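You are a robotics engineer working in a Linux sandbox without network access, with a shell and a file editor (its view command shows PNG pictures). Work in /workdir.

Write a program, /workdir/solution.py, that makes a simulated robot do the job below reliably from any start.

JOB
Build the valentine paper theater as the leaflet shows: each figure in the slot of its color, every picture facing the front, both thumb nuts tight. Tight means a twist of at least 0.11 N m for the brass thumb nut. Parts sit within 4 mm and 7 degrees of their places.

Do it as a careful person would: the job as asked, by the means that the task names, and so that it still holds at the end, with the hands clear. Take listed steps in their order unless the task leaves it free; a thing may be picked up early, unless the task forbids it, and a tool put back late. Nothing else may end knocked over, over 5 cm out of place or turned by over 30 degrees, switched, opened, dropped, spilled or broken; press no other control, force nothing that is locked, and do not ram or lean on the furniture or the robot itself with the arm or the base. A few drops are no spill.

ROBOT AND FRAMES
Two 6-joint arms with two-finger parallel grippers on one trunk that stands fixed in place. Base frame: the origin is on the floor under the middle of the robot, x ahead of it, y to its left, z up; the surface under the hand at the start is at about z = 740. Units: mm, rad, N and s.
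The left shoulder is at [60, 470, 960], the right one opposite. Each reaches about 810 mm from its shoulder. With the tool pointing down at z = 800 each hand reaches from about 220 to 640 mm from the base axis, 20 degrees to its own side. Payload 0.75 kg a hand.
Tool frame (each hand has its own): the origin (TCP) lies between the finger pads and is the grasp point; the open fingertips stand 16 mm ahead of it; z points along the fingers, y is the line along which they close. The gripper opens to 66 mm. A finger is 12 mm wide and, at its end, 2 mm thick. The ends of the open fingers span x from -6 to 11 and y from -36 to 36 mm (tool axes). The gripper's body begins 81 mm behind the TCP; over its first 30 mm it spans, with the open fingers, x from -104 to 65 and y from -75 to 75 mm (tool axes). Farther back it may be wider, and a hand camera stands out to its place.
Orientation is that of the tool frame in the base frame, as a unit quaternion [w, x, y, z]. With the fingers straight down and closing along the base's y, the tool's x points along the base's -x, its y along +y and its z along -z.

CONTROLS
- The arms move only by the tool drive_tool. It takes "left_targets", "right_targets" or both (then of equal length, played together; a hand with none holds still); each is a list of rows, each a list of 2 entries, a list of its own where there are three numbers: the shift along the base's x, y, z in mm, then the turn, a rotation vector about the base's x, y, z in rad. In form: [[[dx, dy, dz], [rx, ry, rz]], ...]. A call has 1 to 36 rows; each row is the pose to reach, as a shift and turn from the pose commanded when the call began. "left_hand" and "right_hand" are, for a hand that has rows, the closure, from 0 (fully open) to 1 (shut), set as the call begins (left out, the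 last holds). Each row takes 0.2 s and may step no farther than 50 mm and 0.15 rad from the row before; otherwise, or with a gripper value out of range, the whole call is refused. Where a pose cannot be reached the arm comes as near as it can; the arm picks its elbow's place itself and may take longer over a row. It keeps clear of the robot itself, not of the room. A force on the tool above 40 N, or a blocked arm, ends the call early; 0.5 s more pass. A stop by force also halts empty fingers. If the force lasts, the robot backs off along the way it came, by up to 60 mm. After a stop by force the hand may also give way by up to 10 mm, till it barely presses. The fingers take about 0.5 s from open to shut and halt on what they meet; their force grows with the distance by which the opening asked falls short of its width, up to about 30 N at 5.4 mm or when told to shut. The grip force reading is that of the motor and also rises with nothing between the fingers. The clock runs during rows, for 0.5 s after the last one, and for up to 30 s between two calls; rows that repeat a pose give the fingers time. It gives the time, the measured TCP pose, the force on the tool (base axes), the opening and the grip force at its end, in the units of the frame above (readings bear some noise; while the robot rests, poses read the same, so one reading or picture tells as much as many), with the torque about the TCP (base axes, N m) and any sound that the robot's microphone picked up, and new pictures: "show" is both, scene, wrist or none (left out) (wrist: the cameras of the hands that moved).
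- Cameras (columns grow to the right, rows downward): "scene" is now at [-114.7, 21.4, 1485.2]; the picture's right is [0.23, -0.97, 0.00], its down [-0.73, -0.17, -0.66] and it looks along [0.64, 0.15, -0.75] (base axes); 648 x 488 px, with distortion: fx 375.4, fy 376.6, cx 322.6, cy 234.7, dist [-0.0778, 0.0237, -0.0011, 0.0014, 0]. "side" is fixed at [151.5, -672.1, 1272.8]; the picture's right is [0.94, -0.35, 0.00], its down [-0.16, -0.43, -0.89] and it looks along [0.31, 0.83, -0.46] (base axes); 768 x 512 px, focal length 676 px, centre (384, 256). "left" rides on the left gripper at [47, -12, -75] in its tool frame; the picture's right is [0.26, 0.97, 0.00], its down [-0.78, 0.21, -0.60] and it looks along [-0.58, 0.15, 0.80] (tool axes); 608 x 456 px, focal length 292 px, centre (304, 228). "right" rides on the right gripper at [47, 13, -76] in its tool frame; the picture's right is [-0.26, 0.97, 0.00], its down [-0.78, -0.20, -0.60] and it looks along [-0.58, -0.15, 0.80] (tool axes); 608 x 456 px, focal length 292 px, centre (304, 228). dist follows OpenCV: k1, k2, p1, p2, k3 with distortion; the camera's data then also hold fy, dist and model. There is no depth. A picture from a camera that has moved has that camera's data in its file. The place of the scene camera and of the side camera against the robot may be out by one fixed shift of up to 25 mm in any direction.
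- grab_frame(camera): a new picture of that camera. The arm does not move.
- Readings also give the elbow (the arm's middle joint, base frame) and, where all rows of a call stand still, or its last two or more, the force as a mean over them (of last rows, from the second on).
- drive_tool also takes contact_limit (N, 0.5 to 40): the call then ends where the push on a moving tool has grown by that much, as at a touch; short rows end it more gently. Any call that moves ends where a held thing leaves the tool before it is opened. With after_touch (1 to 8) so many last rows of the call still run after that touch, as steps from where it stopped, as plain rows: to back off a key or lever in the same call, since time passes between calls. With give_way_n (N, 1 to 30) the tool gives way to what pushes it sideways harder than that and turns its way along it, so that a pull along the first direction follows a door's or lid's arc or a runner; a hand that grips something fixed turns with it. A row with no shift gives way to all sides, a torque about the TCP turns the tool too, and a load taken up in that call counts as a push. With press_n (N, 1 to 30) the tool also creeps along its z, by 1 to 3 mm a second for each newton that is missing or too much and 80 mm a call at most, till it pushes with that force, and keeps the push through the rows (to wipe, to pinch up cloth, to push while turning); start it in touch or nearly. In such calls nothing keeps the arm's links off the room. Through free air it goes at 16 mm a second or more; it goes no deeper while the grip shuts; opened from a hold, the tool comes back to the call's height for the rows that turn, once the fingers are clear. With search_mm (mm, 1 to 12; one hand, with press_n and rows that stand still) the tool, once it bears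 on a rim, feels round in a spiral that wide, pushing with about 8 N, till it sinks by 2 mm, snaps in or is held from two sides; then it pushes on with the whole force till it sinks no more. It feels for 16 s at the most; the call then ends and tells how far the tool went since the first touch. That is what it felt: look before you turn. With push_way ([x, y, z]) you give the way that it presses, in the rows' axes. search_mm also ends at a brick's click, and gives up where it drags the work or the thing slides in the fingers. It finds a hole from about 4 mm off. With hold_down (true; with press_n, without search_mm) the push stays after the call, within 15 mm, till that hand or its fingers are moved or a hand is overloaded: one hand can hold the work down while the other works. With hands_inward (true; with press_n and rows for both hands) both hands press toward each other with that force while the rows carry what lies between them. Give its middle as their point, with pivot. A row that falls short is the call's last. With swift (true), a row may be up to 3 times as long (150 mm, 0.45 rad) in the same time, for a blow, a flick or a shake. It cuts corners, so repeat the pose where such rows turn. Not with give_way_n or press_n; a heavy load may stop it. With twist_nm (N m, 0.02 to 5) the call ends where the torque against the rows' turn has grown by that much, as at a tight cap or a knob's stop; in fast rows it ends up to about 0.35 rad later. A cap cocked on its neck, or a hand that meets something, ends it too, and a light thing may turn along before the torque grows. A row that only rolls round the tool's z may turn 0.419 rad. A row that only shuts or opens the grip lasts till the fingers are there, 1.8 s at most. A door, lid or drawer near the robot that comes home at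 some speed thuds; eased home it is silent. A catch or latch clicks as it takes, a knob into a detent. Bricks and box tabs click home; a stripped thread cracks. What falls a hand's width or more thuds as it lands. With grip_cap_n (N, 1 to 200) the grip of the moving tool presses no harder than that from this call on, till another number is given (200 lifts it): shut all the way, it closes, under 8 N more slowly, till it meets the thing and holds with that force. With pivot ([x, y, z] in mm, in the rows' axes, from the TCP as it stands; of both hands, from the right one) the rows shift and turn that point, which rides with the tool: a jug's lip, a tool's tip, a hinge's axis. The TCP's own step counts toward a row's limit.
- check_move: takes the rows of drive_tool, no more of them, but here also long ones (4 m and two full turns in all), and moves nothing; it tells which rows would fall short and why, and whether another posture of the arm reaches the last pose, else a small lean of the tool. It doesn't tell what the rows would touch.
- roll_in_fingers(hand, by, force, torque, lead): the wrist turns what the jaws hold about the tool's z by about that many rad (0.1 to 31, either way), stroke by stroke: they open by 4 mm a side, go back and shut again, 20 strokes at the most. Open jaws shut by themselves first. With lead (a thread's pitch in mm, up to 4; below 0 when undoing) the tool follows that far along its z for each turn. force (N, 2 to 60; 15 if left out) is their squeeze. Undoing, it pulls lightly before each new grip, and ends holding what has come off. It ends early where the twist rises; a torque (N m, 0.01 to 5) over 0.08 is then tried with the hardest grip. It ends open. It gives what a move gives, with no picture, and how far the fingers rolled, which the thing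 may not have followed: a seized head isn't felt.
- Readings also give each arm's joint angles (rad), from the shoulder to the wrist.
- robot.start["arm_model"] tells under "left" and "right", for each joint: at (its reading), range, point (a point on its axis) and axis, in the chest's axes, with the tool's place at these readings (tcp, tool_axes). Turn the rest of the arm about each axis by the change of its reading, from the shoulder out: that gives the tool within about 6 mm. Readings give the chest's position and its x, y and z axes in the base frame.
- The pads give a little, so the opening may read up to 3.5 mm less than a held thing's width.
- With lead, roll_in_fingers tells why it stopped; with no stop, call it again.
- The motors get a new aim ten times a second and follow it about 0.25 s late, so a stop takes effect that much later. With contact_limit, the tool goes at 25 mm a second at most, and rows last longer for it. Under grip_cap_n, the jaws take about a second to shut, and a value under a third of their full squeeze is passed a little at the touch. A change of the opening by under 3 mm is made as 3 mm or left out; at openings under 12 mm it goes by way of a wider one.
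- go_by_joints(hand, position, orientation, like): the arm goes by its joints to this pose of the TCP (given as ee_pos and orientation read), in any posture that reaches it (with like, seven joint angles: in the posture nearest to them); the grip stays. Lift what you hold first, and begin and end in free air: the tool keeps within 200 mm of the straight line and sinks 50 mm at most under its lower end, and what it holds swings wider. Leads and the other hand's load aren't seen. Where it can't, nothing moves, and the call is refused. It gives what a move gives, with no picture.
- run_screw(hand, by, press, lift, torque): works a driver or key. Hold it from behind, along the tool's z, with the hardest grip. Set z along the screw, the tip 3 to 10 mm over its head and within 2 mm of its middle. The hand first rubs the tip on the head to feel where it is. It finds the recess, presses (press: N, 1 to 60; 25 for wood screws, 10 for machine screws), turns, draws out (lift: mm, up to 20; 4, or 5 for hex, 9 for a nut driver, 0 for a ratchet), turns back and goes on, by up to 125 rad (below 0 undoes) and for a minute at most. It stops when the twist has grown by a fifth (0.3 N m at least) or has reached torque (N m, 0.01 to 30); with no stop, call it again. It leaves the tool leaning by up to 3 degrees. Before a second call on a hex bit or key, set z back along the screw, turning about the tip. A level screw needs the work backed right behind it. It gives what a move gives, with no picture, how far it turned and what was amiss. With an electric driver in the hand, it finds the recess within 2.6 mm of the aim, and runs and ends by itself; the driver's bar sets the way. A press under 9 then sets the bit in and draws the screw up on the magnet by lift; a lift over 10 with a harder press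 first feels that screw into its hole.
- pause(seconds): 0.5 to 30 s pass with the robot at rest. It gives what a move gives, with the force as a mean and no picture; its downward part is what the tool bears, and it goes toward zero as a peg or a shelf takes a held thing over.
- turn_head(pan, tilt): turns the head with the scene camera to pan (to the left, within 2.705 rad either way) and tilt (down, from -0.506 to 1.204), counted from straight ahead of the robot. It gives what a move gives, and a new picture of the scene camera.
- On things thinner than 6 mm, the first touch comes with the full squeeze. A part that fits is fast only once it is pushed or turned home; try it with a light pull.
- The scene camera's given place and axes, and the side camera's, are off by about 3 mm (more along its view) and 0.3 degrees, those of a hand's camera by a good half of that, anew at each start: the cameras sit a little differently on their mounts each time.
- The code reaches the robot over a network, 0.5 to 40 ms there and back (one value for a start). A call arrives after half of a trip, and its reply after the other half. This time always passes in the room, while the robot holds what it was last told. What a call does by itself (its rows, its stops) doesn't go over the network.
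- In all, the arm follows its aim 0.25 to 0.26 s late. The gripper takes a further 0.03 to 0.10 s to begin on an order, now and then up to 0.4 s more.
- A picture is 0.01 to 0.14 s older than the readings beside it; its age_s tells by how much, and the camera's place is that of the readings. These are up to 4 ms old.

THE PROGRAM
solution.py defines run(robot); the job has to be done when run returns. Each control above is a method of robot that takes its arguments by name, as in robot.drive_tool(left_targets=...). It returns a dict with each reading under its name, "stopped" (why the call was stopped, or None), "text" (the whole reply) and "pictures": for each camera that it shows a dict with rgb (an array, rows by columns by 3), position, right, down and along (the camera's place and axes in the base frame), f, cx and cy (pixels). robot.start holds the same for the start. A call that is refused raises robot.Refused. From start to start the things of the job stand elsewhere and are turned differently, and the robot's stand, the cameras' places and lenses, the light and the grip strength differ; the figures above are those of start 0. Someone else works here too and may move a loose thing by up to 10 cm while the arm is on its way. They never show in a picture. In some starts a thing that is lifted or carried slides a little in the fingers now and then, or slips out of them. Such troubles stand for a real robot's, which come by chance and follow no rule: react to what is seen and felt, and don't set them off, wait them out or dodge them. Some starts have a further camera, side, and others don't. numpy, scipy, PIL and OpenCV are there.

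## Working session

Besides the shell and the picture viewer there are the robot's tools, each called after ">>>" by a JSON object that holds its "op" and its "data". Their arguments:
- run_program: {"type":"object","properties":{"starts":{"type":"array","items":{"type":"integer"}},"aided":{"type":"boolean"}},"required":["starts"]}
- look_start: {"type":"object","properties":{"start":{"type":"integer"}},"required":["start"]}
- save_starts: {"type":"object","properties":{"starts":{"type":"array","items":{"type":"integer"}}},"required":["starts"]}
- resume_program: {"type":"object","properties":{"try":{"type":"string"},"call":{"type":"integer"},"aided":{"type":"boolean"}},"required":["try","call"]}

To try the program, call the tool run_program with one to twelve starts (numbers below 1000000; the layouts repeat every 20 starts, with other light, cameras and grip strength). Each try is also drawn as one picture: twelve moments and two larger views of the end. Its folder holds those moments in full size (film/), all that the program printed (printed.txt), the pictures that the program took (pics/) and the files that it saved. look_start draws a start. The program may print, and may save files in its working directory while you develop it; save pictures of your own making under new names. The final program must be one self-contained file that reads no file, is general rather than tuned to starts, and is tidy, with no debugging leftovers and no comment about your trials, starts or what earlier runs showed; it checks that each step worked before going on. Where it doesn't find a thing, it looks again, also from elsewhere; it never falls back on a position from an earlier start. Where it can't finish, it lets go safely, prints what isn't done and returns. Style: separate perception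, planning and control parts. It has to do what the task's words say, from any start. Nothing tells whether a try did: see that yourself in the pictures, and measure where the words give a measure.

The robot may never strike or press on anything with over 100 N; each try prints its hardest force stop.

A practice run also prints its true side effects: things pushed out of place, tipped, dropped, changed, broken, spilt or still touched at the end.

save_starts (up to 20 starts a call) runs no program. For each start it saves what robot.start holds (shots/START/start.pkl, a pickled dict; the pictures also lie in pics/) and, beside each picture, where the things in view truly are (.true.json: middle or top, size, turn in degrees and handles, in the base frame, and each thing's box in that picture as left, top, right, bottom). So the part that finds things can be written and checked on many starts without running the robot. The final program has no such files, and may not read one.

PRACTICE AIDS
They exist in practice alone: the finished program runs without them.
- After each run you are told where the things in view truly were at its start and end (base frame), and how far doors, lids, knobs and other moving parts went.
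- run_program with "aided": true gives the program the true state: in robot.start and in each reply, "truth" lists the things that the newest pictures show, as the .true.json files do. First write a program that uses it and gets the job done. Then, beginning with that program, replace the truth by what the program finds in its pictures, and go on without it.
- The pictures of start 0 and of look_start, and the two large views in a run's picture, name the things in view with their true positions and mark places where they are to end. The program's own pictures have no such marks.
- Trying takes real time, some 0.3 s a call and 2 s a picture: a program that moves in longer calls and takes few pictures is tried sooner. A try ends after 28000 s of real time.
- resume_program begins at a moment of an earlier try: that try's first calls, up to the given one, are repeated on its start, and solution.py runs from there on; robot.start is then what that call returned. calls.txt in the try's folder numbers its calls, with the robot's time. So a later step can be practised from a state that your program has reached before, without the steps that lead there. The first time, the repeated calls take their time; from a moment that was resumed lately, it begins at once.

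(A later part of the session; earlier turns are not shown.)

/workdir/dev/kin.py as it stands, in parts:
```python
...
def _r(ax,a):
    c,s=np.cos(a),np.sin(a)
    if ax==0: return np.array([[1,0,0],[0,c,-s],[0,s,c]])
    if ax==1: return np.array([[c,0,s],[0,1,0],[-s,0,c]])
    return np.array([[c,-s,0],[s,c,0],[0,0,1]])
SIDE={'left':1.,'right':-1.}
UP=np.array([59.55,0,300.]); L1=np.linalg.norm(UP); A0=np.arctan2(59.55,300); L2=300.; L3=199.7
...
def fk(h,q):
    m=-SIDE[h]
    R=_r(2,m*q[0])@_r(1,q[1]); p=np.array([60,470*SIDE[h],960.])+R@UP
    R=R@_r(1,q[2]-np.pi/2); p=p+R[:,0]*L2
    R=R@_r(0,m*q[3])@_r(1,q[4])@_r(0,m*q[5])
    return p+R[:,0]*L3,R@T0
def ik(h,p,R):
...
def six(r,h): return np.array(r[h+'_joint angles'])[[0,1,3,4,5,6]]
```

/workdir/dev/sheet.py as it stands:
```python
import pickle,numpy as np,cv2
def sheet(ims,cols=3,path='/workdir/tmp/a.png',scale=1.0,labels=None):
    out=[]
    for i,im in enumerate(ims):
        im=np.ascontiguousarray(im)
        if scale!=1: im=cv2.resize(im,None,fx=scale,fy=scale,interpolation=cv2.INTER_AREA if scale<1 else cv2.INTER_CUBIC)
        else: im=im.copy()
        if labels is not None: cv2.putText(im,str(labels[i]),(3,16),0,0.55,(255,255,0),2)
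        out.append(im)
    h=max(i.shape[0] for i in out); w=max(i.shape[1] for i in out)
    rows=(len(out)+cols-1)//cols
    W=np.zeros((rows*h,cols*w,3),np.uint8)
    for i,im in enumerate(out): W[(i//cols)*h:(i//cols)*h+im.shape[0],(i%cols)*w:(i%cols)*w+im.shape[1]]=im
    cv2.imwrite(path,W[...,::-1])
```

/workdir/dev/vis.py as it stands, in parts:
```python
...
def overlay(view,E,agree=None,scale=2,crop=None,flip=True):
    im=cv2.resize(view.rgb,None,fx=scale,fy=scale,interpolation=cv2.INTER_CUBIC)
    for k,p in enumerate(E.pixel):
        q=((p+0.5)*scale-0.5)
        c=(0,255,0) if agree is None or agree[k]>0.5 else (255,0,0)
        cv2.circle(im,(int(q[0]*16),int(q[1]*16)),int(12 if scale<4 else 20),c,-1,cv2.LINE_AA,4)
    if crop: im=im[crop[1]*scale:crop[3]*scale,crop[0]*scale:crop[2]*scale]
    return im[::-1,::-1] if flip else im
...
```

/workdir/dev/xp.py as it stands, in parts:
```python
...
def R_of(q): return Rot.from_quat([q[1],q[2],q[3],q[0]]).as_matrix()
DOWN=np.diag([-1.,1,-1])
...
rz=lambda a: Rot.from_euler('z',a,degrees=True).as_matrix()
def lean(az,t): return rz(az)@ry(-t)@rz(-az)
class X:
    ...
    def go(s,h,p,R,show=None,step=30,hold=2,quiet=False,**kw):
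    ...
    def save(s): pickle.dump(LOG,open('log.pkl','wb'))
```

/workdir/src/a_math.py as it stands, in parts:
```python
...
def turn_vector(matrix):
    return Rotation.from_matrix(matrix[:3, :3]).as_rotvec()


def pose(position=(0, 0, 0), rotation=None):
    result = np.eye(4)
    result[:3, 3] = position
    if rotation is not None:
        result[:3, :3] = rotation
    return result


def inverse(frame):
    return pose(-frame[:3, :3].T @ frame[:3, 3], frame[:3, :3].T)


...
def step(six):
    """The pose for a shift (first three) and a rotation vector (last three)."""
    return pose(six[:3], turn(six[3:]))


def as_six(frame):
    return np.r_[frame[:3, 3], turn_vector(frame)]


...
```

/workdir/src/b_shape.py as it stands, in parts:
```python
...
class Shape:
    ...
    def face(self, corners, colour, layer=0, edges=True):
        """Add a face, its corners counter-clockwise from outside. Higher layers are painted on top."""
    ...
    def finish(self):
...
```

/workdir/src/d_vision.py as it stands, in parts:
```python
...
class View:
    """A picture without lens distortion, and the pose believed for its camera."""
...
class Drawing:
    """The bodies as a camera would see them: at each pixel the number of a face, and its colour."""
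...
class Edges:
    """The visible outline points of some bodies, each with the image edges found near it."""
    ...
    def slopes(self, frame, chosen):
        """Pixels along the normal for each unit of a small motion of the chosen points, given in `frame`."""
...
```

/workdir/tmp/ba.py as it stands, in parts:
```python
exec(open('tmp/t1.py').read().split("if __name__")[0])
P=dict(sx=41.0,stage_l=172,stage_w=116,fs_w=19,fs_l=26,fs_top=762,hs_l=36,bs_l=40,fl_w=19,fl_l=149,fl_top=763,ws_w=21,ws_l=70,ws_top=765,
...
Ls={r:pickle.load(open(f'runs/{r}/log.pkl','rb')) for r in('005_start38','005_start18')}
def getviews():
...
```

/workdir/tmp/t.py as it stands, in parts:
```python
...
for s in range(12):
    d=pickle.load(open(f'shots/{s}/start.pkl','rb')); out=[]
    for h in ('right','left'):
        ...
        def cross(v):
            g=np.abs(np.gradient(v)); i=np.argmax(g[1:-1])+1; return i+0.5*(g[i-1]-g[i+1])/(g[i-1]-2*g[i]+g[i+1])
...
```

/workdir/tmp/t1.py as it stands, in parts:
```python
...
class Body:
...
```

View /workdir/tmp/a.png

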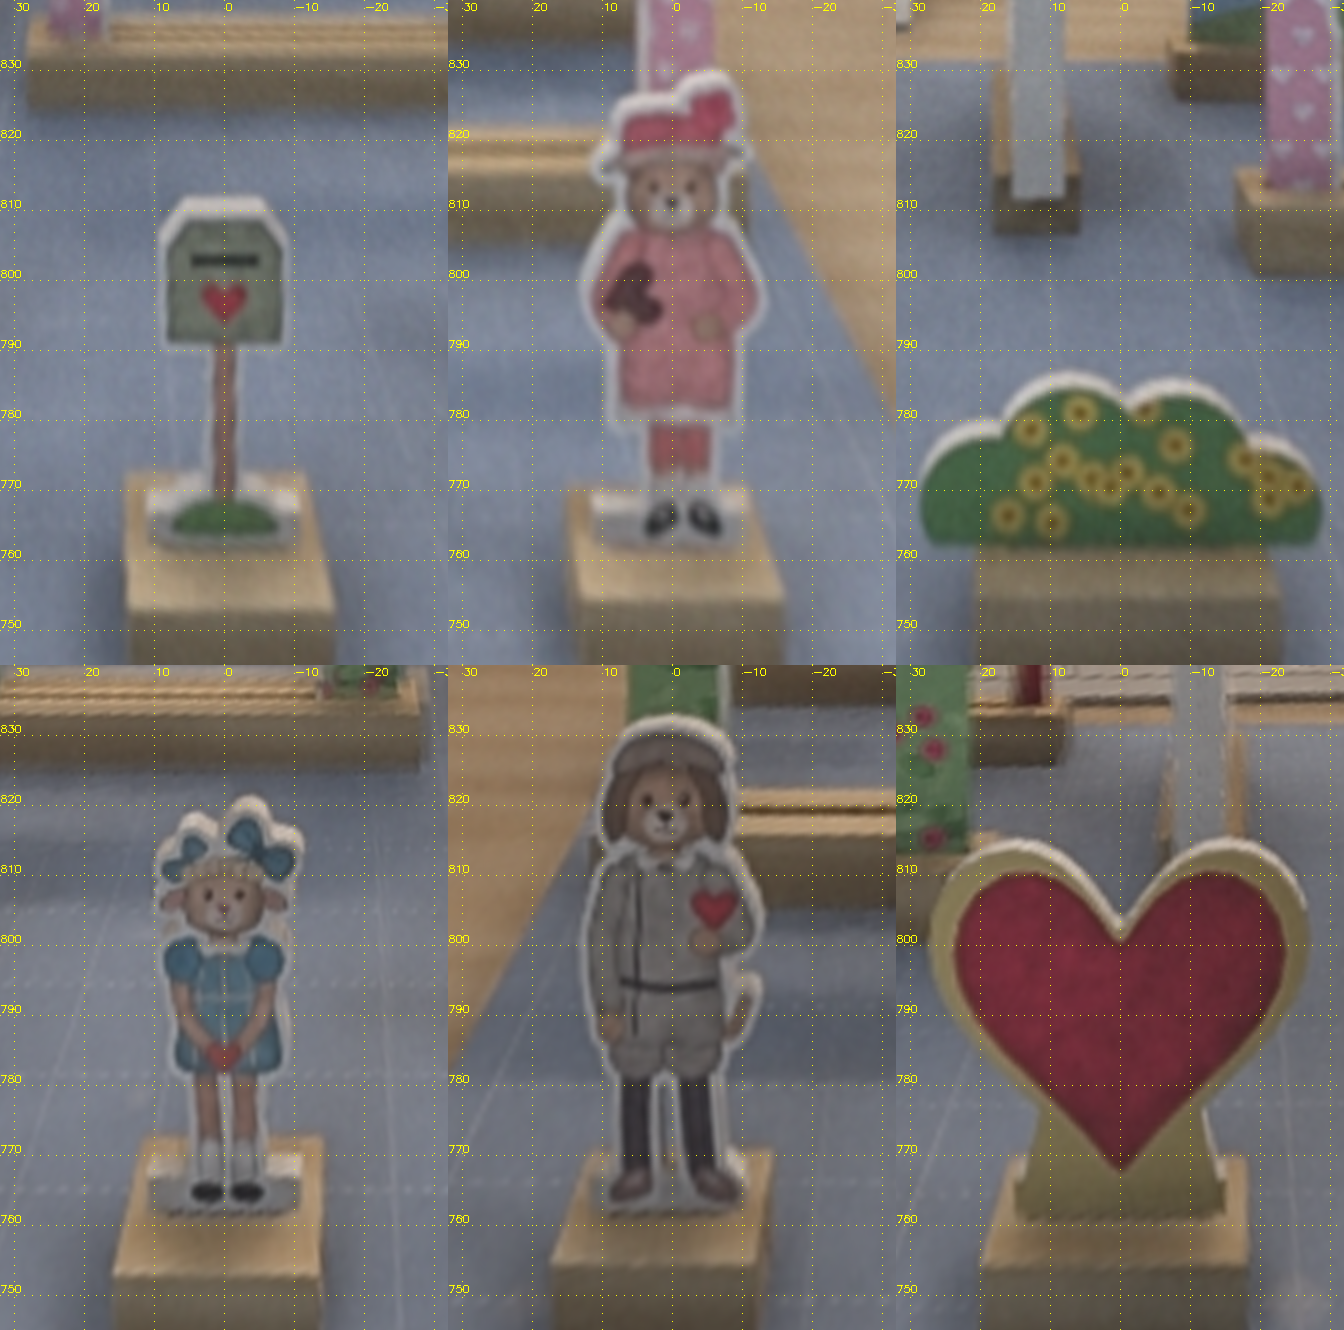

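```bash
cd /workdir; export OMP_NUM_THREADS=1 OPENBLAS_NUM_THREADS=1; 
cat > tmp/t4.py <<'EOF'
exec(open("tmp/ba.py").read().split("\nif __name__")[0])
from kin import fk,ik,six,_r,UP,SIDE
from xp import R_of
from scipy.optimize import least_squares
views=getviews()
def grav(h,q):
    m=-SIDE[h]; R=_r(2,m*q[0]); o=np.zeros(3); ax=[R[:,2]*m]; pts=[o]
    ax.append(R[:,1]); pts.append(o); R=R@_r(1,q[1]); e=R@UP; ax.append(R[:,1]); pts.append(e)
    R=R@_r(1,q[2]-np.pi/2); w=e+R[:,0]*300; ax.append(R[:,0]*m); pts.append(w); R=R@_r(0,m*q[3]); ax.append(R[:,1]); pts.append(w); R=R@_r(1,q[4]); ax.append(R[:,0]*m); pts.append(w); R=R@_r(0,m*q[5])
    masses=[(1,0.8,e*0.75),(2,0.75,(e+w)/2),(5,0.8,w+R@[80,0,10])]
    return np.array([sum(mm*9.81e-3*np.cross(c-pts[j],[0,0,-1])@ax[j] for lk,mm,c in masses if lk>=j) for j in range(6)])
for run in Ls:
  L=Ls[run]
  for h in('right','left'):
    vs=[v for v in views if v.key[0]==run and v.h==h]
    TC=[]
    for v in vs:
        T=pose(v.r[h+'_ee_pos'],R_of(v.r[h+'_orientation'])); TC.append(as_six(inverse(T)@v.given))
    M=step(np.mean(TC,0))
    for v in vs:
        T=v.given@inverse(M); v.q,_=ik(h,T[:3,3],T[:3,:3]); v.g=grav(h,v.q); v.dir=np.tanh((six(v.r,h)-six(L[v.key[1]-1],h))/0.02)
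    for mode in(0,1,2):
        def res(x):
            out=[]
            for v in vs:
                p,R=fk(h,v.q+x[:6]*1e-3+(mode>0)*x[12:18]*v.g*1e-3+(mode>1)*x[18:24]*v.dir*1e-3); C=pose(p,R)@M@step(np.r_[x[6:9],x[9:12]*1e-3])
                Tm=v.pose@inverse(M); d=as_six(inverse(Tm)@C@inverse(M)); out+=list(d*[1,1,1,300,300,300])
            return np.r_[out,x[:6]/200,x[6:9]/10,x[9:12]/10,x[12:]/50]
        s=least_squares(res,np.zeros(24),loss='soft_l1'); e=s.fun[:len(vs)*6].reshape(-1,6)
        print(run[-2:],h,mode,'rms',e.std(0),'off',s.x[:6].round(),'cam',s.x[6:12].round(1),s.x[12:18].round(1) if mode else '',s.x[18:].round(1) if mode>1 else '')
    print(as_six(M))
EOF
python3 tmp/t4.py
```

```text
38 right 0 rms [0.96 0.69 0.27 0.41 0.32 0.19] off [ 34.   7.  -9. -90.   2.  56.] cam [ 1.3 -1.   0.   2.8  0.2  0.2]  
38 right 1 rms [0.94 0.65 0.23 0.45 0.3  0.16] off [ 34.   9.  -7. -90.   2.  57.] cam [ 1.3 -1.  -0.1  2.7  0.6  0.5] [-0.  -0.2 -1.   1.7 -0.6  3.5] 
38 right 2 rms [0.9  0.64 0.27 0.47 0.28 0.14] off [ 34.   9.  -5. -90.   1.  57.] cam [ 1.4 -0.9 -0.1  2.6  0.8  0.6] [-0.  -0.2 -1.4  3.6  2.3  3.8] [-0.1  0.3  0.6  0.5  0.4 -0.1]
[ 46.74  12.44 -74.28  -0.45  -0.58   1.76]
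38 left 0 rms [0.8  0.56 0.54 0.47 0.5  0.47] off [ 22.   8. -12. -55.   4.  41.] cam [ 1.1 -0.1  2.1 -0.9 -0.3 -0.4]  
38 left 1 rms [0.78 0.58 0.54 0.41 0.45 0.43] off [ 23.   8.  -8. -55.   4.  41.] cam [ 1.  -0.   2.3 -1.7 -0.8 -0.8] [ -0.    0.   -1.3  10.6   2.  -10.3] 
38 left 2 rms [0.72 0.59 0.53 0.42 0.45 0.37] off [ 23.   9.  -9. -55.   4.  41.] cam [ 1.   0.1  2.2 -2.  -1.1 -1. ] [ 0.  -0.2 -1.  13.7  3.5 -8.1] [-0.1  1.   0.9  0.9  0.3  0.1]
[ 46.99 -12.6  -75.74  -0.54  -0.42   1.26]
18 right 0 rms [1.16 0.88 0.45 0.52 0.43 0.27] off [ 35.  10. -14. -91.   4.  59.] cam [ 1.5 -0.1 -0.3 -1.  -3.1 -2.2]  
18 right 1 rms [1.14 0.8  0.33 0.59 0.43 0.19] off [ 35.  14. -10. -92.   4.  59.] cam [ 1.4 -0.1 -0.5 -1.  -2.6 -1.8] [ 0.  -0.5 -1.3  0.   0.2  2.6] 
18 right 2 rms [1.09 0.78 0.38 0.61 0.41 0.18] off [ 35.  15. -10. -92.   3.  59.] cam [ 1.5  0.  -0.6 -1.1 -2.5 -1.7] [ 0.  -0.6 -1.2  1.1  1.6  1.5] [-0.2  0.6  0.7  0.2  0.3 -0.3]
[ 47.47  12.08 -74.45  -0.45  -0.58   1.76]
18 left 0 rms [0.67 0.56 0.36 0.35 0.34 0.15] off [ 22.   9. -14. -53.   5.  38.] cam [-2.7 -1.3 -1.4  2.7  1.9  1.5]  
18 left 1 rms [0.65 0.57 0.33 0.32 0.32 0.16] off [ 22.   9. -10. -53.   5.  38.] cam [-2.7 -1.3 -1.4  2.4  1.6  1.2] [-0.  -0.  -1.2  3.8  1.  -4.7] 
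18 left 2 rms [0.58 0.59 0.28 0.34 0.33 0.15] off [ 22.  10. -10. -53.   5.  38.] cam [-2.8 -1.2 -1.5  2.4  1.4  1.1] [ 0.  -0.2 -1.2  4.8  3.2 -4.4] [-0.1  1.   0.9  0.2  0.4 -0. ]
[ 47.3  -12.5  -75.74  -0.54  -0.42   1.26]
```

```bash
cd /workdir
cat > dev/e4.py <<'EOF'
def quat(R): q=Rot.from_matrix(R).as_quat(); return [q[3],q[0],q[1],q[2]]
def run(robot):
    x=X(robot); h='right'
    x.go('left',[300,300,1050],DOWN,quiet=True)
    R=lean(90,30)@rz(90)@DOWN; p=np.array([480.,-20,950])
    x.go(h,p+[-30,-30,30],R,quiet=True)
    r=robot.go_by_joints(hand=h,position=list(p),orientation=quat(R)); x.r=r; x.cmd[h]=(p,R); q0,d=ik(h,p,R)
    f=open('out.txt','w'); print(q0,d,r['text'],file=f)
    f0=np.array([5,18,18,5,7,5])*1e-3
    seq=[0,0,2,2.1,2.2,2.3,2.4,2.5,2.6,2.6,2,1.5,1.2,1,0.8,0.6,0.5,0.4,0.3,0.2,0.1,0,-0.5,-1,-1.1,-1.2,-1.3,-2,-4,-4,-2,-1.9,-1.8,-1.7,-1.6,-1.5,-1.4,-1.3,0]
    for k,s in enumerate(seq):
        qc=q0+s*f0*[1,1,-1,1,1,1]; P,RR=fk(h,qc)
        r=x.go(h,P,RR,hold=1,quiet=True,show='wrist' if k in(2,8,13,21,26,28,34,38) else None)
        print(k,s,np.round((qc-q0)*1000,1),np.round((six(r,h)-q0)*1000,1),np.round((ik(h,r[h+'_ee_pos'],R_of(r[h+'_orientation']))[0]-q0)*1000,1),np.array(r[h+'_ee_pos'])-p,r[h+'_force'],file=f)
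    for k in range(5):
        r=robot.pause(seconds=1.5); print('pause',np.round((six(r,h)-q0)*1000,1),np.array(r[h+'_ee_pos'])-p,file=f)
    for hh,s in (('right',-1),('left',1)):
        for c in (0,0.25,0.5,0.7,0.85,0.95,1.0):
            r=x.go(hh,[440,s*150,1000],lean(-s*20,25)@DOWN,show='wrist',quiet=True,hold=4,**{hh+'_hand':c}); print(hh,c,r[hh+'_gripper_width'],r[hh+'_grip_force'],file=f)
        x.go(hh,[300,s*300,1050],DOWN,quiet=True)
    x.save()
EOF
cat dev/xp.py dev/kin.py dev/e4.py > solution.py
```

```text
(no output)
```

>>> {"op": "run_program", "data": {"starts": [4], "aided": true}}

```text
start 4: the program ran to its end; ended at 86 s after 63 calls; force stops 0; side effects: none; picture: runs/006_start4/film.png
truly, at the start (base frame, mm): grooved side wall middle [535.0, 171.0, 826.0], turned -90.0 degrees; grooved side wall middle [535.0, -125.0, 826.0], turned 90.0 degrees; blue sky flat middle [590.0, -249.0, 810.0], turned -90.0 degrees; green garden flat middle [492.0, 295.0, 810.0], turned -90.0 degrees; pink hearts flat middle [490.0, -249.0, 810.0], turned -90.0 degrees; red curtain flat middle [590.0, 295.0, 810.0], turned -90.0 degrees; bear figure middle [390.0, -287.0, 790.0], turned -90.0 degrees; puppy figure middle [390.0, 332.0, 792.0], turned -90.0 degrees; lamb figure middle [355.0, 258.0, 786.0], turned -90.0 degrees; mail box figure middle [355.0, -212.0, 781.0], turned -90.0 degrees; yellow flower bush middle [390.0, -132.0, 768.0], turned -90.0 degrees; theater roof middle [289.0, 35.0, 756.0], turned 82.0 degrees; heart crest middle [390.0, 178.0, 783.0], turned -90.0 degrees; brass thumb nut middle [351.0, 184.0, 754.0], turned -56.0 degrees; brass thumb nut middle [334.0, -129.0, 754.0], turned -134.0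 degrees; blue project board middle [460.0, 23.0, 752.0], turned -90.0 degrees
truly, at the end (base frame, mm): grooved side wall middle [535.0, 171.0, 826.0], turned -90.0 degrees; grooved side wall middle [535.0, -125.0, 826.0], turned 90.0 degrees; blue sky flat middle [590.0, -249.0, 810.0], turned -90.0 degrees; green garden flat middle [492.0, 295.0, 810.0], turned -90.0 degrees; pink hearts flat middle [490.0, -249.0, 810.0], turned -90.0 degrees; red curtain flat middle [590.0, 295.0, 810.0], turned -90.0 degrees; bear figure middle [390.0, -287.0, 790.0], turned -90.0 degrees; puppy figure middle [390.0, 332.0, 792.0], turned -90.0 degrees; lamb figure middle [355.0, 258.0, 786.0], turned -90.0 degrees; mail box figure middle [355.0, -212.0, 781.0], turned -90.0 degrees; yellow flower bush middle [390.0, -132.0, 768.0], turned -90.0 degrees; theater roof middle [289.0, 35.0, 756.0], turned 82.0 degrees; heart crest middle [390.0, 178.0, 783.0], turned -90.0 degrees; brass thumb nut middle [351.0, 184.0, 754.0], turned -56.0 degrees; brass thumb nut middle [334.0, -129.0, 754.0], turned -134.0 degrees; blue project board middle [460.0, 23.0, 752.0], turned -90.0 degrees
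```

```bash
cd /workdir; head -1 runs/006_start4/out.txt; tail -n +27 runs/006_start4/out.txt | sed 's/  */ /g; s/\[ /[/g; s/\. / /g' | awk -F'[][]' '{ if (NF>8) print $1,"|",$2,"|",$6,"|",$8; else print}'
```

```text
[ 0.69  0.75  0.88  0.43  1.19 -0.97] 570.5753101364314 time: 7.3
6 2.4  | 12 43.2 -43.2 12 16.8 12  | 8.5 51.7 -26.6 5.6 12.1 6.1 | -3.3 5.7 -22.3
7 2.5  | 12.5 45 -45 12.5 17.5 12.5 | 8.6 56.3 -28.6 6 17.7 8.3 | -4.1 5.4 -24.6
8 2.6  | 13 46.8 -46.8 13 18.2 13  | 9.7 54.4 -25.6 3.8 13.2 11.7 | -4.1 5.7 -24.5
9 2.6  | 13 46.8 -46.8 13 18.2 13  | 9.9 55.5 -27.6 3.6 14 12.2 | -4 5.9 -24.5
10 2  | 10 36 -36 10 14 10. | 10.1 54.6 -24.8 5.9 12.5 11.2 | -4.5 6.1 -24.7
11 1.5  | 7.5 27 -27 7.5 10.5 7.5 | 10.3 54.5 -20.6 3.6 12.7 9.6 | -5 5.3 -26.3
12 1.2  | 6 21.6 -21.6 6 8.4 6  | 10.2 56.3 -12 2.9 4.9 5.9 | -5 4.8 -30.1
13 1  | 5 18 -18 5 7 5. | 9.2 54.7 -4 5.5 3.6 2.6 | -5.8 3.8 -31.7
14 0.8  | 4 14.4 -14.4 4 5.6 4  | 7.9 50.7 -2.1 3.7 4.3 0.9 | -5.3 2.8 -30.1
15 0.6  | 3 10.8 -10.8 3 4.2 3  | 7.3 43 6 -1 -3.1 1.2 | -4.4 1.8 -28.3
16 0.5  | 2.5 9 -9 2.5 3.5 2.5 | 7.3 41.5 8.6 -3.2 -2.5 1.6 | -4.6 1.1 -28.5
17 0.4  | 2 7.2 -7.2 2 2.8 2  | 6.7 41.1 9.1 -1.2 -1.5 -0.7 | -4.8 1 -28.3
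18 0.3  | 1.5 5.4 -5.4 1.5 2.1 1.5 | 7.1 40.2 6.8 -3.8 0.8 1.5 | -4.7 0.9 -27.3
19 0.2  | 1 3.6 -3.6 1 1.4 1  | 5.9 40.1 7.1 -2.2 5.4 0.8 | -5.1 0.1 -27.4
20 0.1  | 0.5 1.8 -1.8 0.5 0.7 0.5 | 5.2 39.8 7 -2.1 6 0.4 | -4.9 -0.2 -27.2
21 0  | 0 0 0 0 0 0. | 5.8 37.5 10.2 -3.8 2.7 0.5 | -4.9 -0.2 -26.9
22 -0.5  | -2.5 -9 9 -2.5 -3.5 -2.5 | -0.4 30.9 12 -3.3 -1.4 -1.3 | -1.6 -2.4 -23.3
23 -1  | -5 -18 18 -5 -7 -5. | -0.2 26.3 12.5 -7.3 0.2 -1.9 | -1.5 -3 -21.1
24 -1.1  | -5.5 -19.8 19.8 -5.5 -7.7 -5.5 | -1.8 24.2 16.8 -6.2 -3.1 -4.9 | -1 -3.7 -21.1
25 -1.2  | -6 -21.6 21.6 -6 -8.4 -6  | -1.9 23.8 17 -6.2 -2.8 -4.9 | -1 -3.8 -20.9
26 -1.3  | -6.5 -23.4 23.4 -6.5 -9.1 -6.5 | -2 23.4 17.3 -6.1 -2.7 -5.1 | -1 -3.9 -20.8
27 -2  | -10 -36 36 -10 -14 -10. | -6.2 5.3 36.3 -10.6 -9.9 -4  | -0.1 -7.7 -16.6
28 -4  | -20 -72 72 -20 -28 -20. | -17.7 -37.8 84.7 -17.5 -30.5 -16.2 | 2.1 -17.2 -7.4
29 -4  | -20 -72 72 -20 -28 -20. | -17.9 -38 85.2 -17.5 -30.7 -16.5 | 2.1 -17.3 -7.4
30 -2  | -10 -36 36 -10 -14 -10. | -15.2 -32.6 66.8 -14.9 -20.3 -14.1 | 1.8 -14.5 -4.4
31 -1.9  | -9.5 -34.2 34.2 -9.5 -13.3 -9.5 | -15 -28.1 60.7 -12.8 -18 -16.5 | 2 -13.6 -4.9
32 -1.8  | -9 -32.4 32.4 -9 -12.6 -9  | -13.5 -28 62.8 -12.3 -22.9 -15.2 | 1.8 -12.7 -5.4
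33 -1.7  | -8.5 -30.6 30.6 -8.5 -11.9 -8.5 | -12.2 -25.3 58.2 -13 -21.7 -13  | 1.8 -11.8 -5.5
34 -1.6  | -8 -28.8 28.8 -8 -11.2 -8  | -10.8 -22.9 54.1 -13.7 -20.8 -11  | 1.7 -10.9 -5.6
35 -1.5  | -7.5 -27 27 -7.5 -10.5 -7.5 | -10.6 -22.6 53.6 -13.8 -20.6 -10.7 | 1.7 -10.8 -5.6
36 -1.4  | -7 -25.2 25.2 -7 -9.8 -7  | -10.4 -15.4 42.5 -14.2 -8.6 -8.6 | 1.3 -10.6 -6.6
37 -1.3  | -6.5 -23.4 23.4 -6.5 -9.1 -6.5 | -10.9 -16.9 45.7 -11.3 -11.6 -10.7 | 1.2 -10.5 -6.5
38 0  | 0 0 0 0 0 0. | -2.3 6.1 28.2 -4.6 -6.1 -6.7 | -1.8 -4.6 -13.9
pause [-1.9 6.3 26.1 -4.9 -4.1 -5.8] [-1.7 -4.3 -13.7]
pause [-1.9 8.3 24.1 -4.9 -4.1 -5.8] [-1.7 -4.1 -13.6]
pause [-1.9 8.3 24.1 -4.9 -4.1 -5.8] [-1.9 -3.7 -13.7]
pause [-1.9 8.3 22.1 -4.9 -3.1 -5.8] [-1.9 -3.6 -13.7]
pause [0.1 8.3 22.1 -4.9 -3.1 -5.8] [-1.9 -3.4 -13.7]
right 0 66.0 0.0
right 0.25 50.0 0.0
right 0.5 33.0 0.0
right 0.7 20.1 0.0
right 0.85 9.9 0.0
right 0.95 4.1 0.2
right 1.0 0.0 25.9
left 0 66.0 0.1
left 0.25 50.0 0.0
left 0.5 33.0 0.1
left 0.7 20.1 0.0
left 0.85 9.9 0.0
left 0.95 4.1 0.1
left 1.0 0.0 25.5
```

```bash
cd /workdir; grep -E '^[0-9]+ ' runs/006_start4/out.txt | sed 's/  */ /g; s/\[ /[/g' | python3 -c "
import sys,re,numpy as np
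for l in sys.stdin:
    a=[np.array(x.replace(',',' ').split(),float) for x in re.findall(r'\[(.*?)\]',l)]
    print(l.split('[')[0].ljust(9),' '.join('%4.0f'%v for v in a[1]),' lag',' '.join('%4.0f'%v for v in a[1]-a[0]))
"
```

```text
0 0         -4    8   22   -2   -4   -9  lag   -4    8   22   -2   -4   -9
1 0         -4    8   22   -2   -4   -9  lag   -4    8   22   -2   -4   -9
2 2          8   46  -18    2   15    7  lag   -2   10   18   -8    1   -3
3 2.1        8   50  -25    2   17    7  lag   -2   12   13   -8    2   -3
4 2.2        8   50  -25    2   17    7  lag   -3   11   15   -9    1   -4
5 2.3        8   50  -25    2   17    8  lag   -3    9   16   -9    1   -3
6 2.4        8   50  -25    3   11    8  lag   -4    7   18   -9   -6   -4
7 2.5       10   55  -27    3   17   10  lag   -2   10   18   -9   -1   -2
8 2.6       10   55  -29    3   17   10  lag   -3    8   18  -10   -1   -3
9 2.6       10   55  -29    3   15   10  lag   -3    8   18  -10   -3   -3
10 2        10   55  -29    5   17   10  lag    0   19    7   -5    3    0
11 1.5      10   55  -23    3   15   10  lag    3   28    4   -4    4    3
12 1.2      10   55  -11    3    4    5  lag    4   34   11   -3   -4   -1
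13 1        10   55   -4    3    4    3  lag    5   37   14   -2   -3   -2
14 0.8       8   50   -2    3    4    1  lag    4   36   12   -1   -2   -3
15 0.6       7   43    5   -2   -1    1  lag    4   32   16   -5   -5   -2
16 0.5       7   43    6   -4   -1    1  lag    5   34   15   -6   -5   -1
17 0.4       7   41    6   -4    1    1  lag    5   34   13   -6   -2   -1
18 0.3       7   39    6   -4    1    1  lag    6   34   12   -5   -1   -0
19 0.2       7   39    6   -4    4    1  lag    6   36   10   -5    2    0
20 0.1       5   39    6   -4    6    1  lag    5   38    8   -4    5    1
21 0         5   39    6   -4    6    1  lag    5   39    6   -4    6    1
22 -0.5      0   31   12   -4   -1    0  lag    3   40    3   -1    2    3
23 -1        0   24   15   -7   -3   -2  lag    5   42   -3   -2    4    3
24 -1.1     -2   24   17   -7   -3   -4  lag    4   44   -3   -1    5    2
25 -1.2     -2   24   17   -7   -3   -4  lag    4   46   -4   -1    5    2
26 -1.3     -2   24   17   -7   -3   -4  lag    5   48   -6   -0    6    3
27 -2       -6    6   34  -11   -8   -4  lag    4   42   -2   -1    6    6
28 -4      -18  -39   85  -18  -31  -16  lag    2   33   13    2   -3    4
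29 -4      -18  -39   85  -18  -31  -16  lag    2   33   13    2   -3    4
30 -2      -16  -32   66  -14  -20  -16  lag   -6    4   30   -4   -6   -6
31 -1.9    -14  -29   62  -14  -18  -16  lag   -4    6   28   -4   -5   -6
32 -1.8    -14  -27   59  -14  -18  -16  lag   -5    6   27   -5   -6   -7
33 -1.7    -13  -23   55  -14  -18  -14  lag   -4    8   24   -5   -6   -5
34 -1.6    -11  -22   52  -14  -18  -13  lag   -3    7   23   -6   -7   -5
35 -1.5    -11  -22   50  -14  -18  -13  lag   -3    5   23   -6   -8   -5
36 -1.4    -11  -16   45  -14  -10   -9  lag   -4   10   20   -7   -0   -2
37 -1.3    -11  -16   45  -14  -10   -9  lag   -4    8   22   -7   -1   -2
38 0        -2    6   26   -5   -4   -6  lag   -2    6   26   -5   -4   -6
```

```bash
cd /workdir; rm -f tmp/a.png; python3 -c "
import sys; sys.path.insert(0,'dev')
from sheet import *
L=pickle.load(open('runs/006_start4/log.pkl','rb'))
ims=[];lab=[]
for i,r in enumerate(L[42:],42):
    h=r['cmd'][0]
    if h in r.get('pictures',{}) and round(r[h+'_gripper_width']) in (66,20,4): 
        im=(255*(r['pictures'][h]['rgb']/255.)**0.6).astype(np.uint8); ims.append(im); lab.append((i,r[h+'_gripper_width']))
sheet(ims,3,labels=lab)
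"
```

```text
(no output)
```

View /workdir/tmp/a.png

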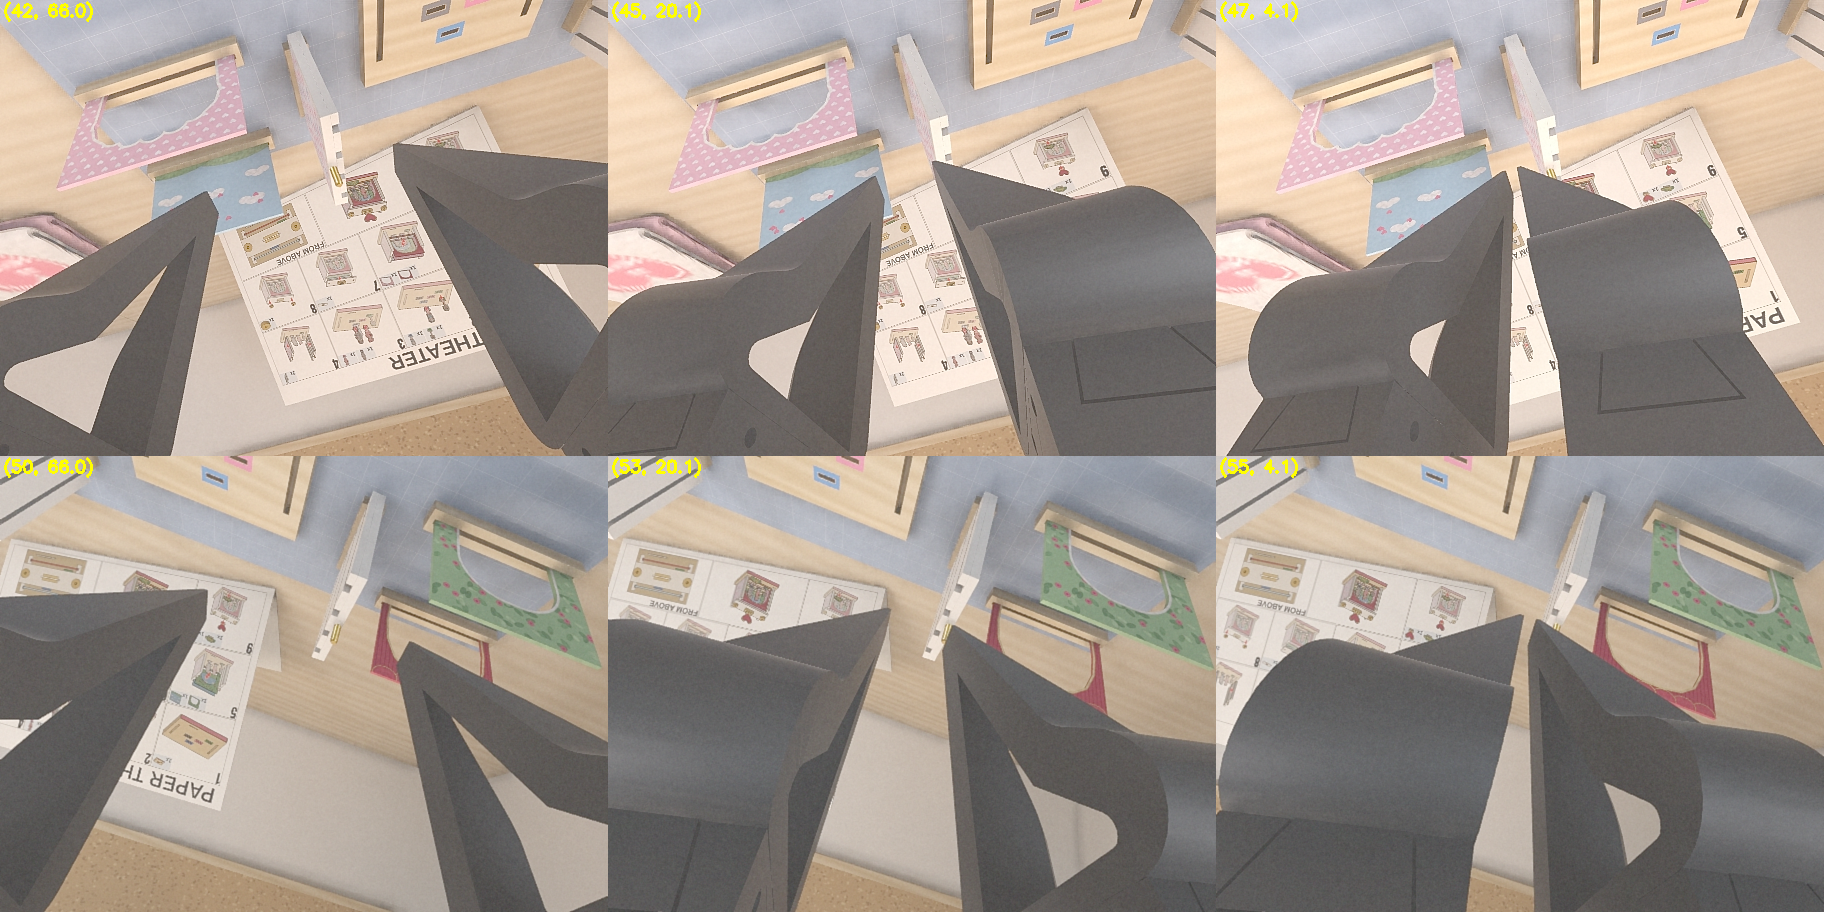

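```bash
cd /workdir; export OMP_NUM_THREADS=1 OPENBLAS_NUM_THREADS=1; rm -f tmp/a.png; cat > tmp/fing.py <<'EOF'
exec(open("tmp/t1.py").read().split("\nif __name__")[0])
from xp import R_of
P=dict(zt=16.01,xa=-3.02,xb=8.03,xb2=8.04,xa2=-3.01,ty=2.01,y0=0.01,xc=-10.05,xd=16.02,xd2=16.03,by=22.01,y1=0.02)
def build(P,w):
    g=type('G',(),P); s=Shape(); Z=-22
    for m in(1,-1):
        t=np.array([(g.xa,g.y0,g.zt),(g.xb,g.y0,g.zt),(g.xb2,g.ty,g.zt),(g.xa2,g.ty,g.zt)]); b=np.array([(g.xc,g.y1,Z),(g.xd,g.y1,Z),(g.xd2,g.by,Z),(g.xc,g.by,Z)])
        for a in(t,b): a[:,1]=m*(a[:,1]+w/2)
        if m<0: t=t[::-1]; b=b[::-1]
        s.face(t,(30,30,30))
        for k in range(4):
            n=(k+1)%4; s.face([b[k],b[n],t[n],t[k]],(30,30,30),edges=[False,True,True,True])
    return Body(s.finish(),pose())
views=[]
def add(r,h,key):
    v=View(r['pictures'][h]); T=pose(r[h+'_ee_pos'],R_of(r[h+'_orientation'])); v.pose=inverse(T)@v.given; v.robot[:]=False; v.w=r[h+'_gripper_width']; v.key=key; views.append(v)
for s in range(20):
    d=pickle.load(open(f'shots/{s}/start.pkl','rb'))
    for h in('left','right'): add(d,h,(s,h))
L=pickle.load(open('runs/006_start4/log.pkl','rb'))
for r in L[42:]:
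    h=r['cmd'][0]
    if h in r.get('pictures',{}) and r[h+'_gripper_width']>9: add(r,h,(4,h))
keys=list(P); cams=sorted({v.key for v in views}); C={}; C0={}
for c in cams: C[c]=step(np.mean([as_six(v.pose) for v in views if v.key==c],0)); C0[c]=C[c].copy()
for it,reach in enumerate((14,10,8,6,4,3,3,2,2,2)):
    n=len(keys); N=n+6*len(cams); H=np.zeros((N,N)); g=np.zeros(N); H[:n,:n]=np.eye(n)*0.3; A=[]; ims=[]
    for v in views:
        v.pose=C[v.key]; b=build(P,v.w); E=Edges(v,Drawing(v,[b]),[b],reach,2); J=np.zeros((len(E.pixel),N)); o=n+6*cams.index(v.key)
        J[:,o:o+6]=-E.slopes(v.pose,np.ones(len(E.pixel))); G=E.slopes(b.pose,np.ones(len(E.pixel)))[:,:3]
        for ki,k in enumerate(keys): J[:,ki]=(G*((build({**P,k:P[k]+1e-6},v.w).shape.samples-b.shape.samples)[E.index,:3]/1e-6)).sum(1)
        wd=reach/2.5; bel=E.strength*np.exp(-0.5*(E.offset/wd)**2); bel/=bel.sum(1,keepdims=True)+0.08; w=bel.sum(1); e=(bel*E.offset).sum(1)/(w+1e-9)
        H+=J.T@(J*w[:,None]); g+=J.T@(w*e); A.append((w.mean(),np.sqrt((w*e*e).sum()/w.sum())))
        if len(ims)<4 or v.key[0]==4 and v.key[1]=='right' and v.w<60: ims.append(overlay(v,E,w,2,(120,110,480,330),False))
    for i,c in enumerate(cams):
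        o=n+6*i; W=np.diag([1/4]*3+[1/0.003**2]*3); H[o:o+6,o:o+6]+=W; g[o:o+6]+=W@as_six(inverse(C[c])@C0[c])
    d=np.linalg.solve(H,g)
    for k,x in zip(keys,d): P[k]+=x
    for i,c in enumerate(cams): C[c]=C[c]@step(d[n+6*i:n+6*i+6])
    print(it,np.mean(A,0))
print({k:round(float(x),2) for k,x in P.items()})
for h in('left','right'):
    D=np.array([C[c][:3,3]-C0[c][:3,3] for c in cams if c[1]==h]); print(h,D.mean(0),D.std(0),D[18],np.mean([C[c][:3,3] for c in cams if c[1]==h],0),np.std([turn_vector(inverse(C[c])@C0[c]) for c in cams if c[1]==h],0)*1000)
sheet(ims[2:8],2,scale=0.8)
EOF
python3 tmp/fing.py
```

```text
0 [0.87 4.22]
1 [0.91 1.23]
2 [0.91 0.57]
3 [0.91 0.32]
4 [0.91 0.23]
5 [0.91 0.2 ]
6 [0.91 0.2 ]
7 [0.91 0.17]
8 [0.91 0.17]
9 [0.91 0.17]
{'zt': 16.73, 'xa': -1.53, 'xb': 8.63, 'xb2': 8.28, 'xa2': -3.01, 'ty': 2.17, 'y0': -0.04, 'xc': -15.23, 'xd': -0.3, 'xd2': 16.18, 'by': 18.67, 'y1': 3.71}
left [ 0.02 -0.02  0.41] [1.24 1.09 1.69] [ 0.86 -2.57 -1.12] [ 47.19 -12.35 -75.36] [1.21 0.7  2.11]
right [ 0.04  0.07 -0.43] [1.52 1.09 1.32] [0.67 0.77 0.05] [ 47.21  12.48 -74.67] [1.33 0.79 1.83]
```

View /workdir/tmp/a.png

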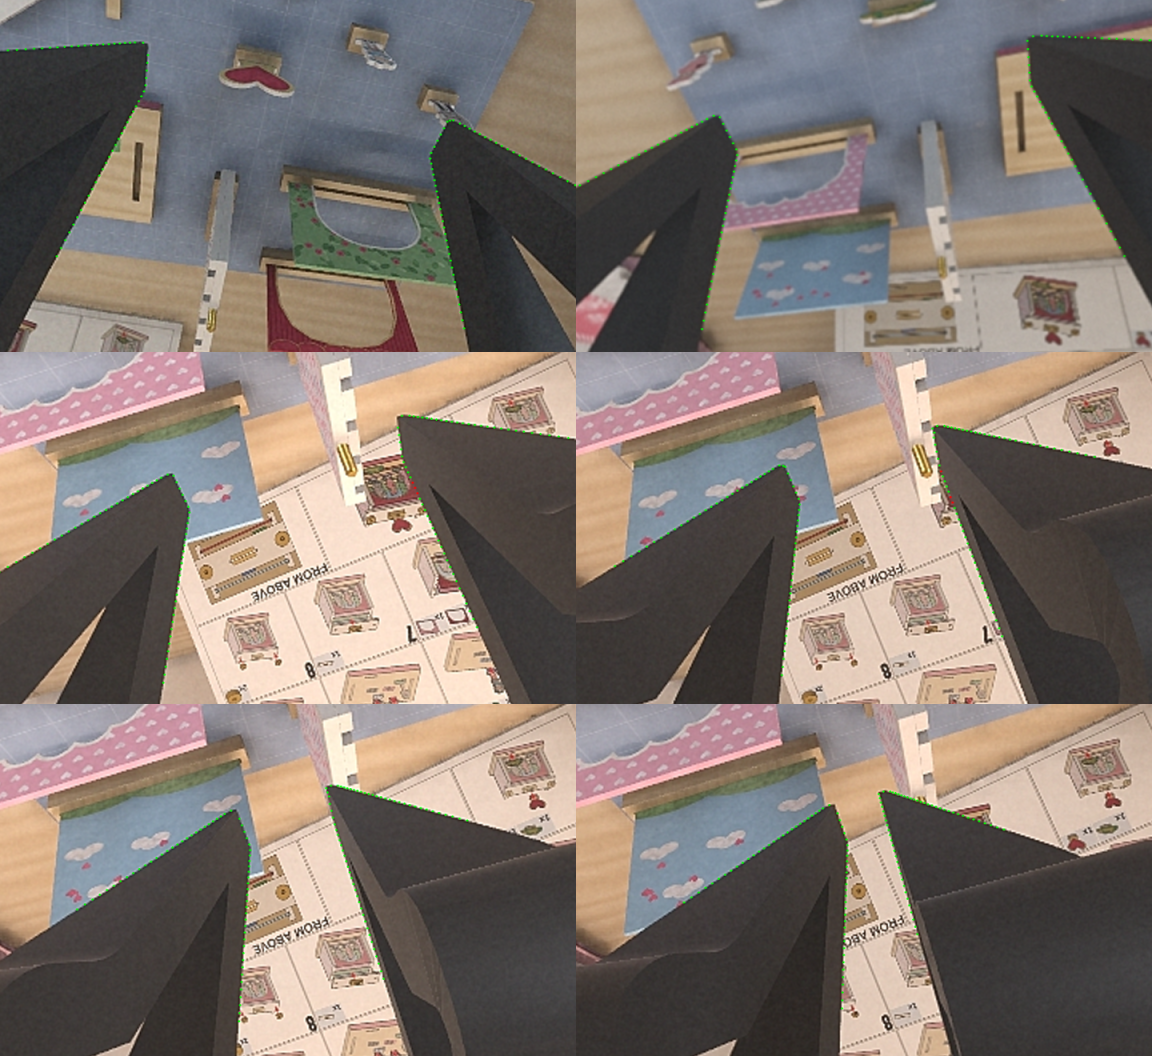

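```bash
cd /workdir; export OMP_NUM_THREADS=1 OPENBLAS_NUM_THREADS=1
cat > tmp/lag.py <<'EOF'
import sys; sys.path.insert(0,'dev')
from xp import *; from kin import *; from kin import _r
from scipy.optimize import least_squares
def feats(h,q):
    m=-SIDE[h]; R=_r(2,m*q[0]); o=np.zeros(3); ax=[R[:,2]*m]; pts=[o]
    ax.append(R[:,1]); pts.append(o); R=R@_r(1,q[1]); e=R@UP; ax.append(R[:,1]); pts.append(e)
    R=R@_r(1,q[2]-np.pi/2); w=e+R[:,0]*300; ax.append(R[:,0]*m); pts.append(w); R=R@_r(0,m*q[3]); ax.append(R[:,1]); pts.append(w); R=R@_r(1,q[4]); ax.append(R[:,0]*m); pts.append(w); R=R@_r(0,m*q[5])
    masses=[(1,0.8,e*0.75),(2,0.75,(e+w)/2),(5,0.8,w+R@[70,0,10])]
    return np.array([sum(mm*9.81e-3*np.cross(c-pts[j],[0,0,-1])@ax[j] for lk,mm,c in masses if lk>=j) for j in range(6)])
for run in('005_start18','005_start38'):
  L=pickle.load(open(f'runs/{run}/log.pkl','rb'))
  for h in('right','left'):
    rs=[r for r in L[1:] if r['cmd'][0]==h]
    Q=np.array([six(r,h) for r in rs]); G=np.array([feats(h,q) for q in Q])[1:]
    D=[]
    for a,b in zip(rs,rs[1:]):
        pa,Ra=a['cmd'][1:]; pb,Rb=b['cmd'][1:]; w=Rot.from_matrix(Rb@Ra.T).as_rotvec()
        qs=[ik(h,pa+(pb-pa)*t,Rot.from_rotvec(w*t).as_matrix()@Ra)[0] for t in np.linspace(0,1,20)]
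        s=np.zeros(6)
        for d in np.diff(qs,axis=0): s=np.clip(s+d/(np.array([5,15,9,4,4,4])*1e-3),-1,1)
        D.append(s)
    D=np.array(D)
    def res(x):
        QC=np.array([ik(h,r['cmd'][1]+x[:3],r['cmd'][2]@Rot.from_rotvec(x[3:6]*1e-3).as_matrix())[0] for r in rs[1:]])
        return np.r_[((Q[1:]-QC)*1e3-G*x[6:12]+D*x[12:18]).ravel(),x[6:12]*0.05]
    s=least_squares(res,np.zeros(18),loss='soft_l1',f_scale=2)
    print(run[-2:],h,'init',s.x[:6].round(1),'sag',s.x[6:12].round(1),'fr',s.x[12:].round(1),'rms',s.fun[:-6].reshape(-1,6).std(0).round(1),np.round(Rot.from_matrix(R_of(L[0][h+'_orientation']).T@DOWN).as_rotvec()*1e3))
print(G[:4])
EOF
python3 tmp/lag.py
```

```text
18 right init [  1.1   0.4   8.9 -18.9 -15.5   1.1] sag [ 0.   2.5  3.2 24.7 11.4  0.5] fr [5.2 9.8 9.2 4.3 2.5 5.1] rms [1.7 2.8 2.5 2.6 3.1 4. ] [-18. -16.   4.]
18 left init [  0.5  -0.3  10.6  20.6 -14.9   0.8] sag [-0.   2.7  2.6  5.7  6.2 17.3] fr [ 3.8 10.9  8.   2.1  2.3  5.3] rms [2.  2.2 2.8 3.  2.4 4.1] [ 20. -14.  -6.]
38 right init [  0.1   0.2   8.2 -16.5 -14.7  -1.5] sag [ -0.    2.4   4.2  13.4 -10.8   6. ] fr [ 4.7 10.   8.8  1.5  2.   4. ] rms [2.3 3.2 4.  2.2 3.  2.9] [-16. -12.   2.]
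38 left init [  1.   -1.2   7.8  15.2 -15.5   0.7] sag [ 0.   2.6  1.5  8.4 61.6  0.2] fr [ 2.6 11.3  8.4  4.2  1.6  5.8] rms [2.3 4.3 5.1 2.4 3.8 4.7] [ 16. -16.  -4.]
[[ 0.    7.02  3.49  0.07  0.04 -0.  ]
 [ 0.    6.6   3.51  0.08  0.18  0.01]
 [ 0.    7.16  3.26  0.09  0.12  0.01]
 [ 0.    7.88  3.16  0.06  0.12  0.01]]
```

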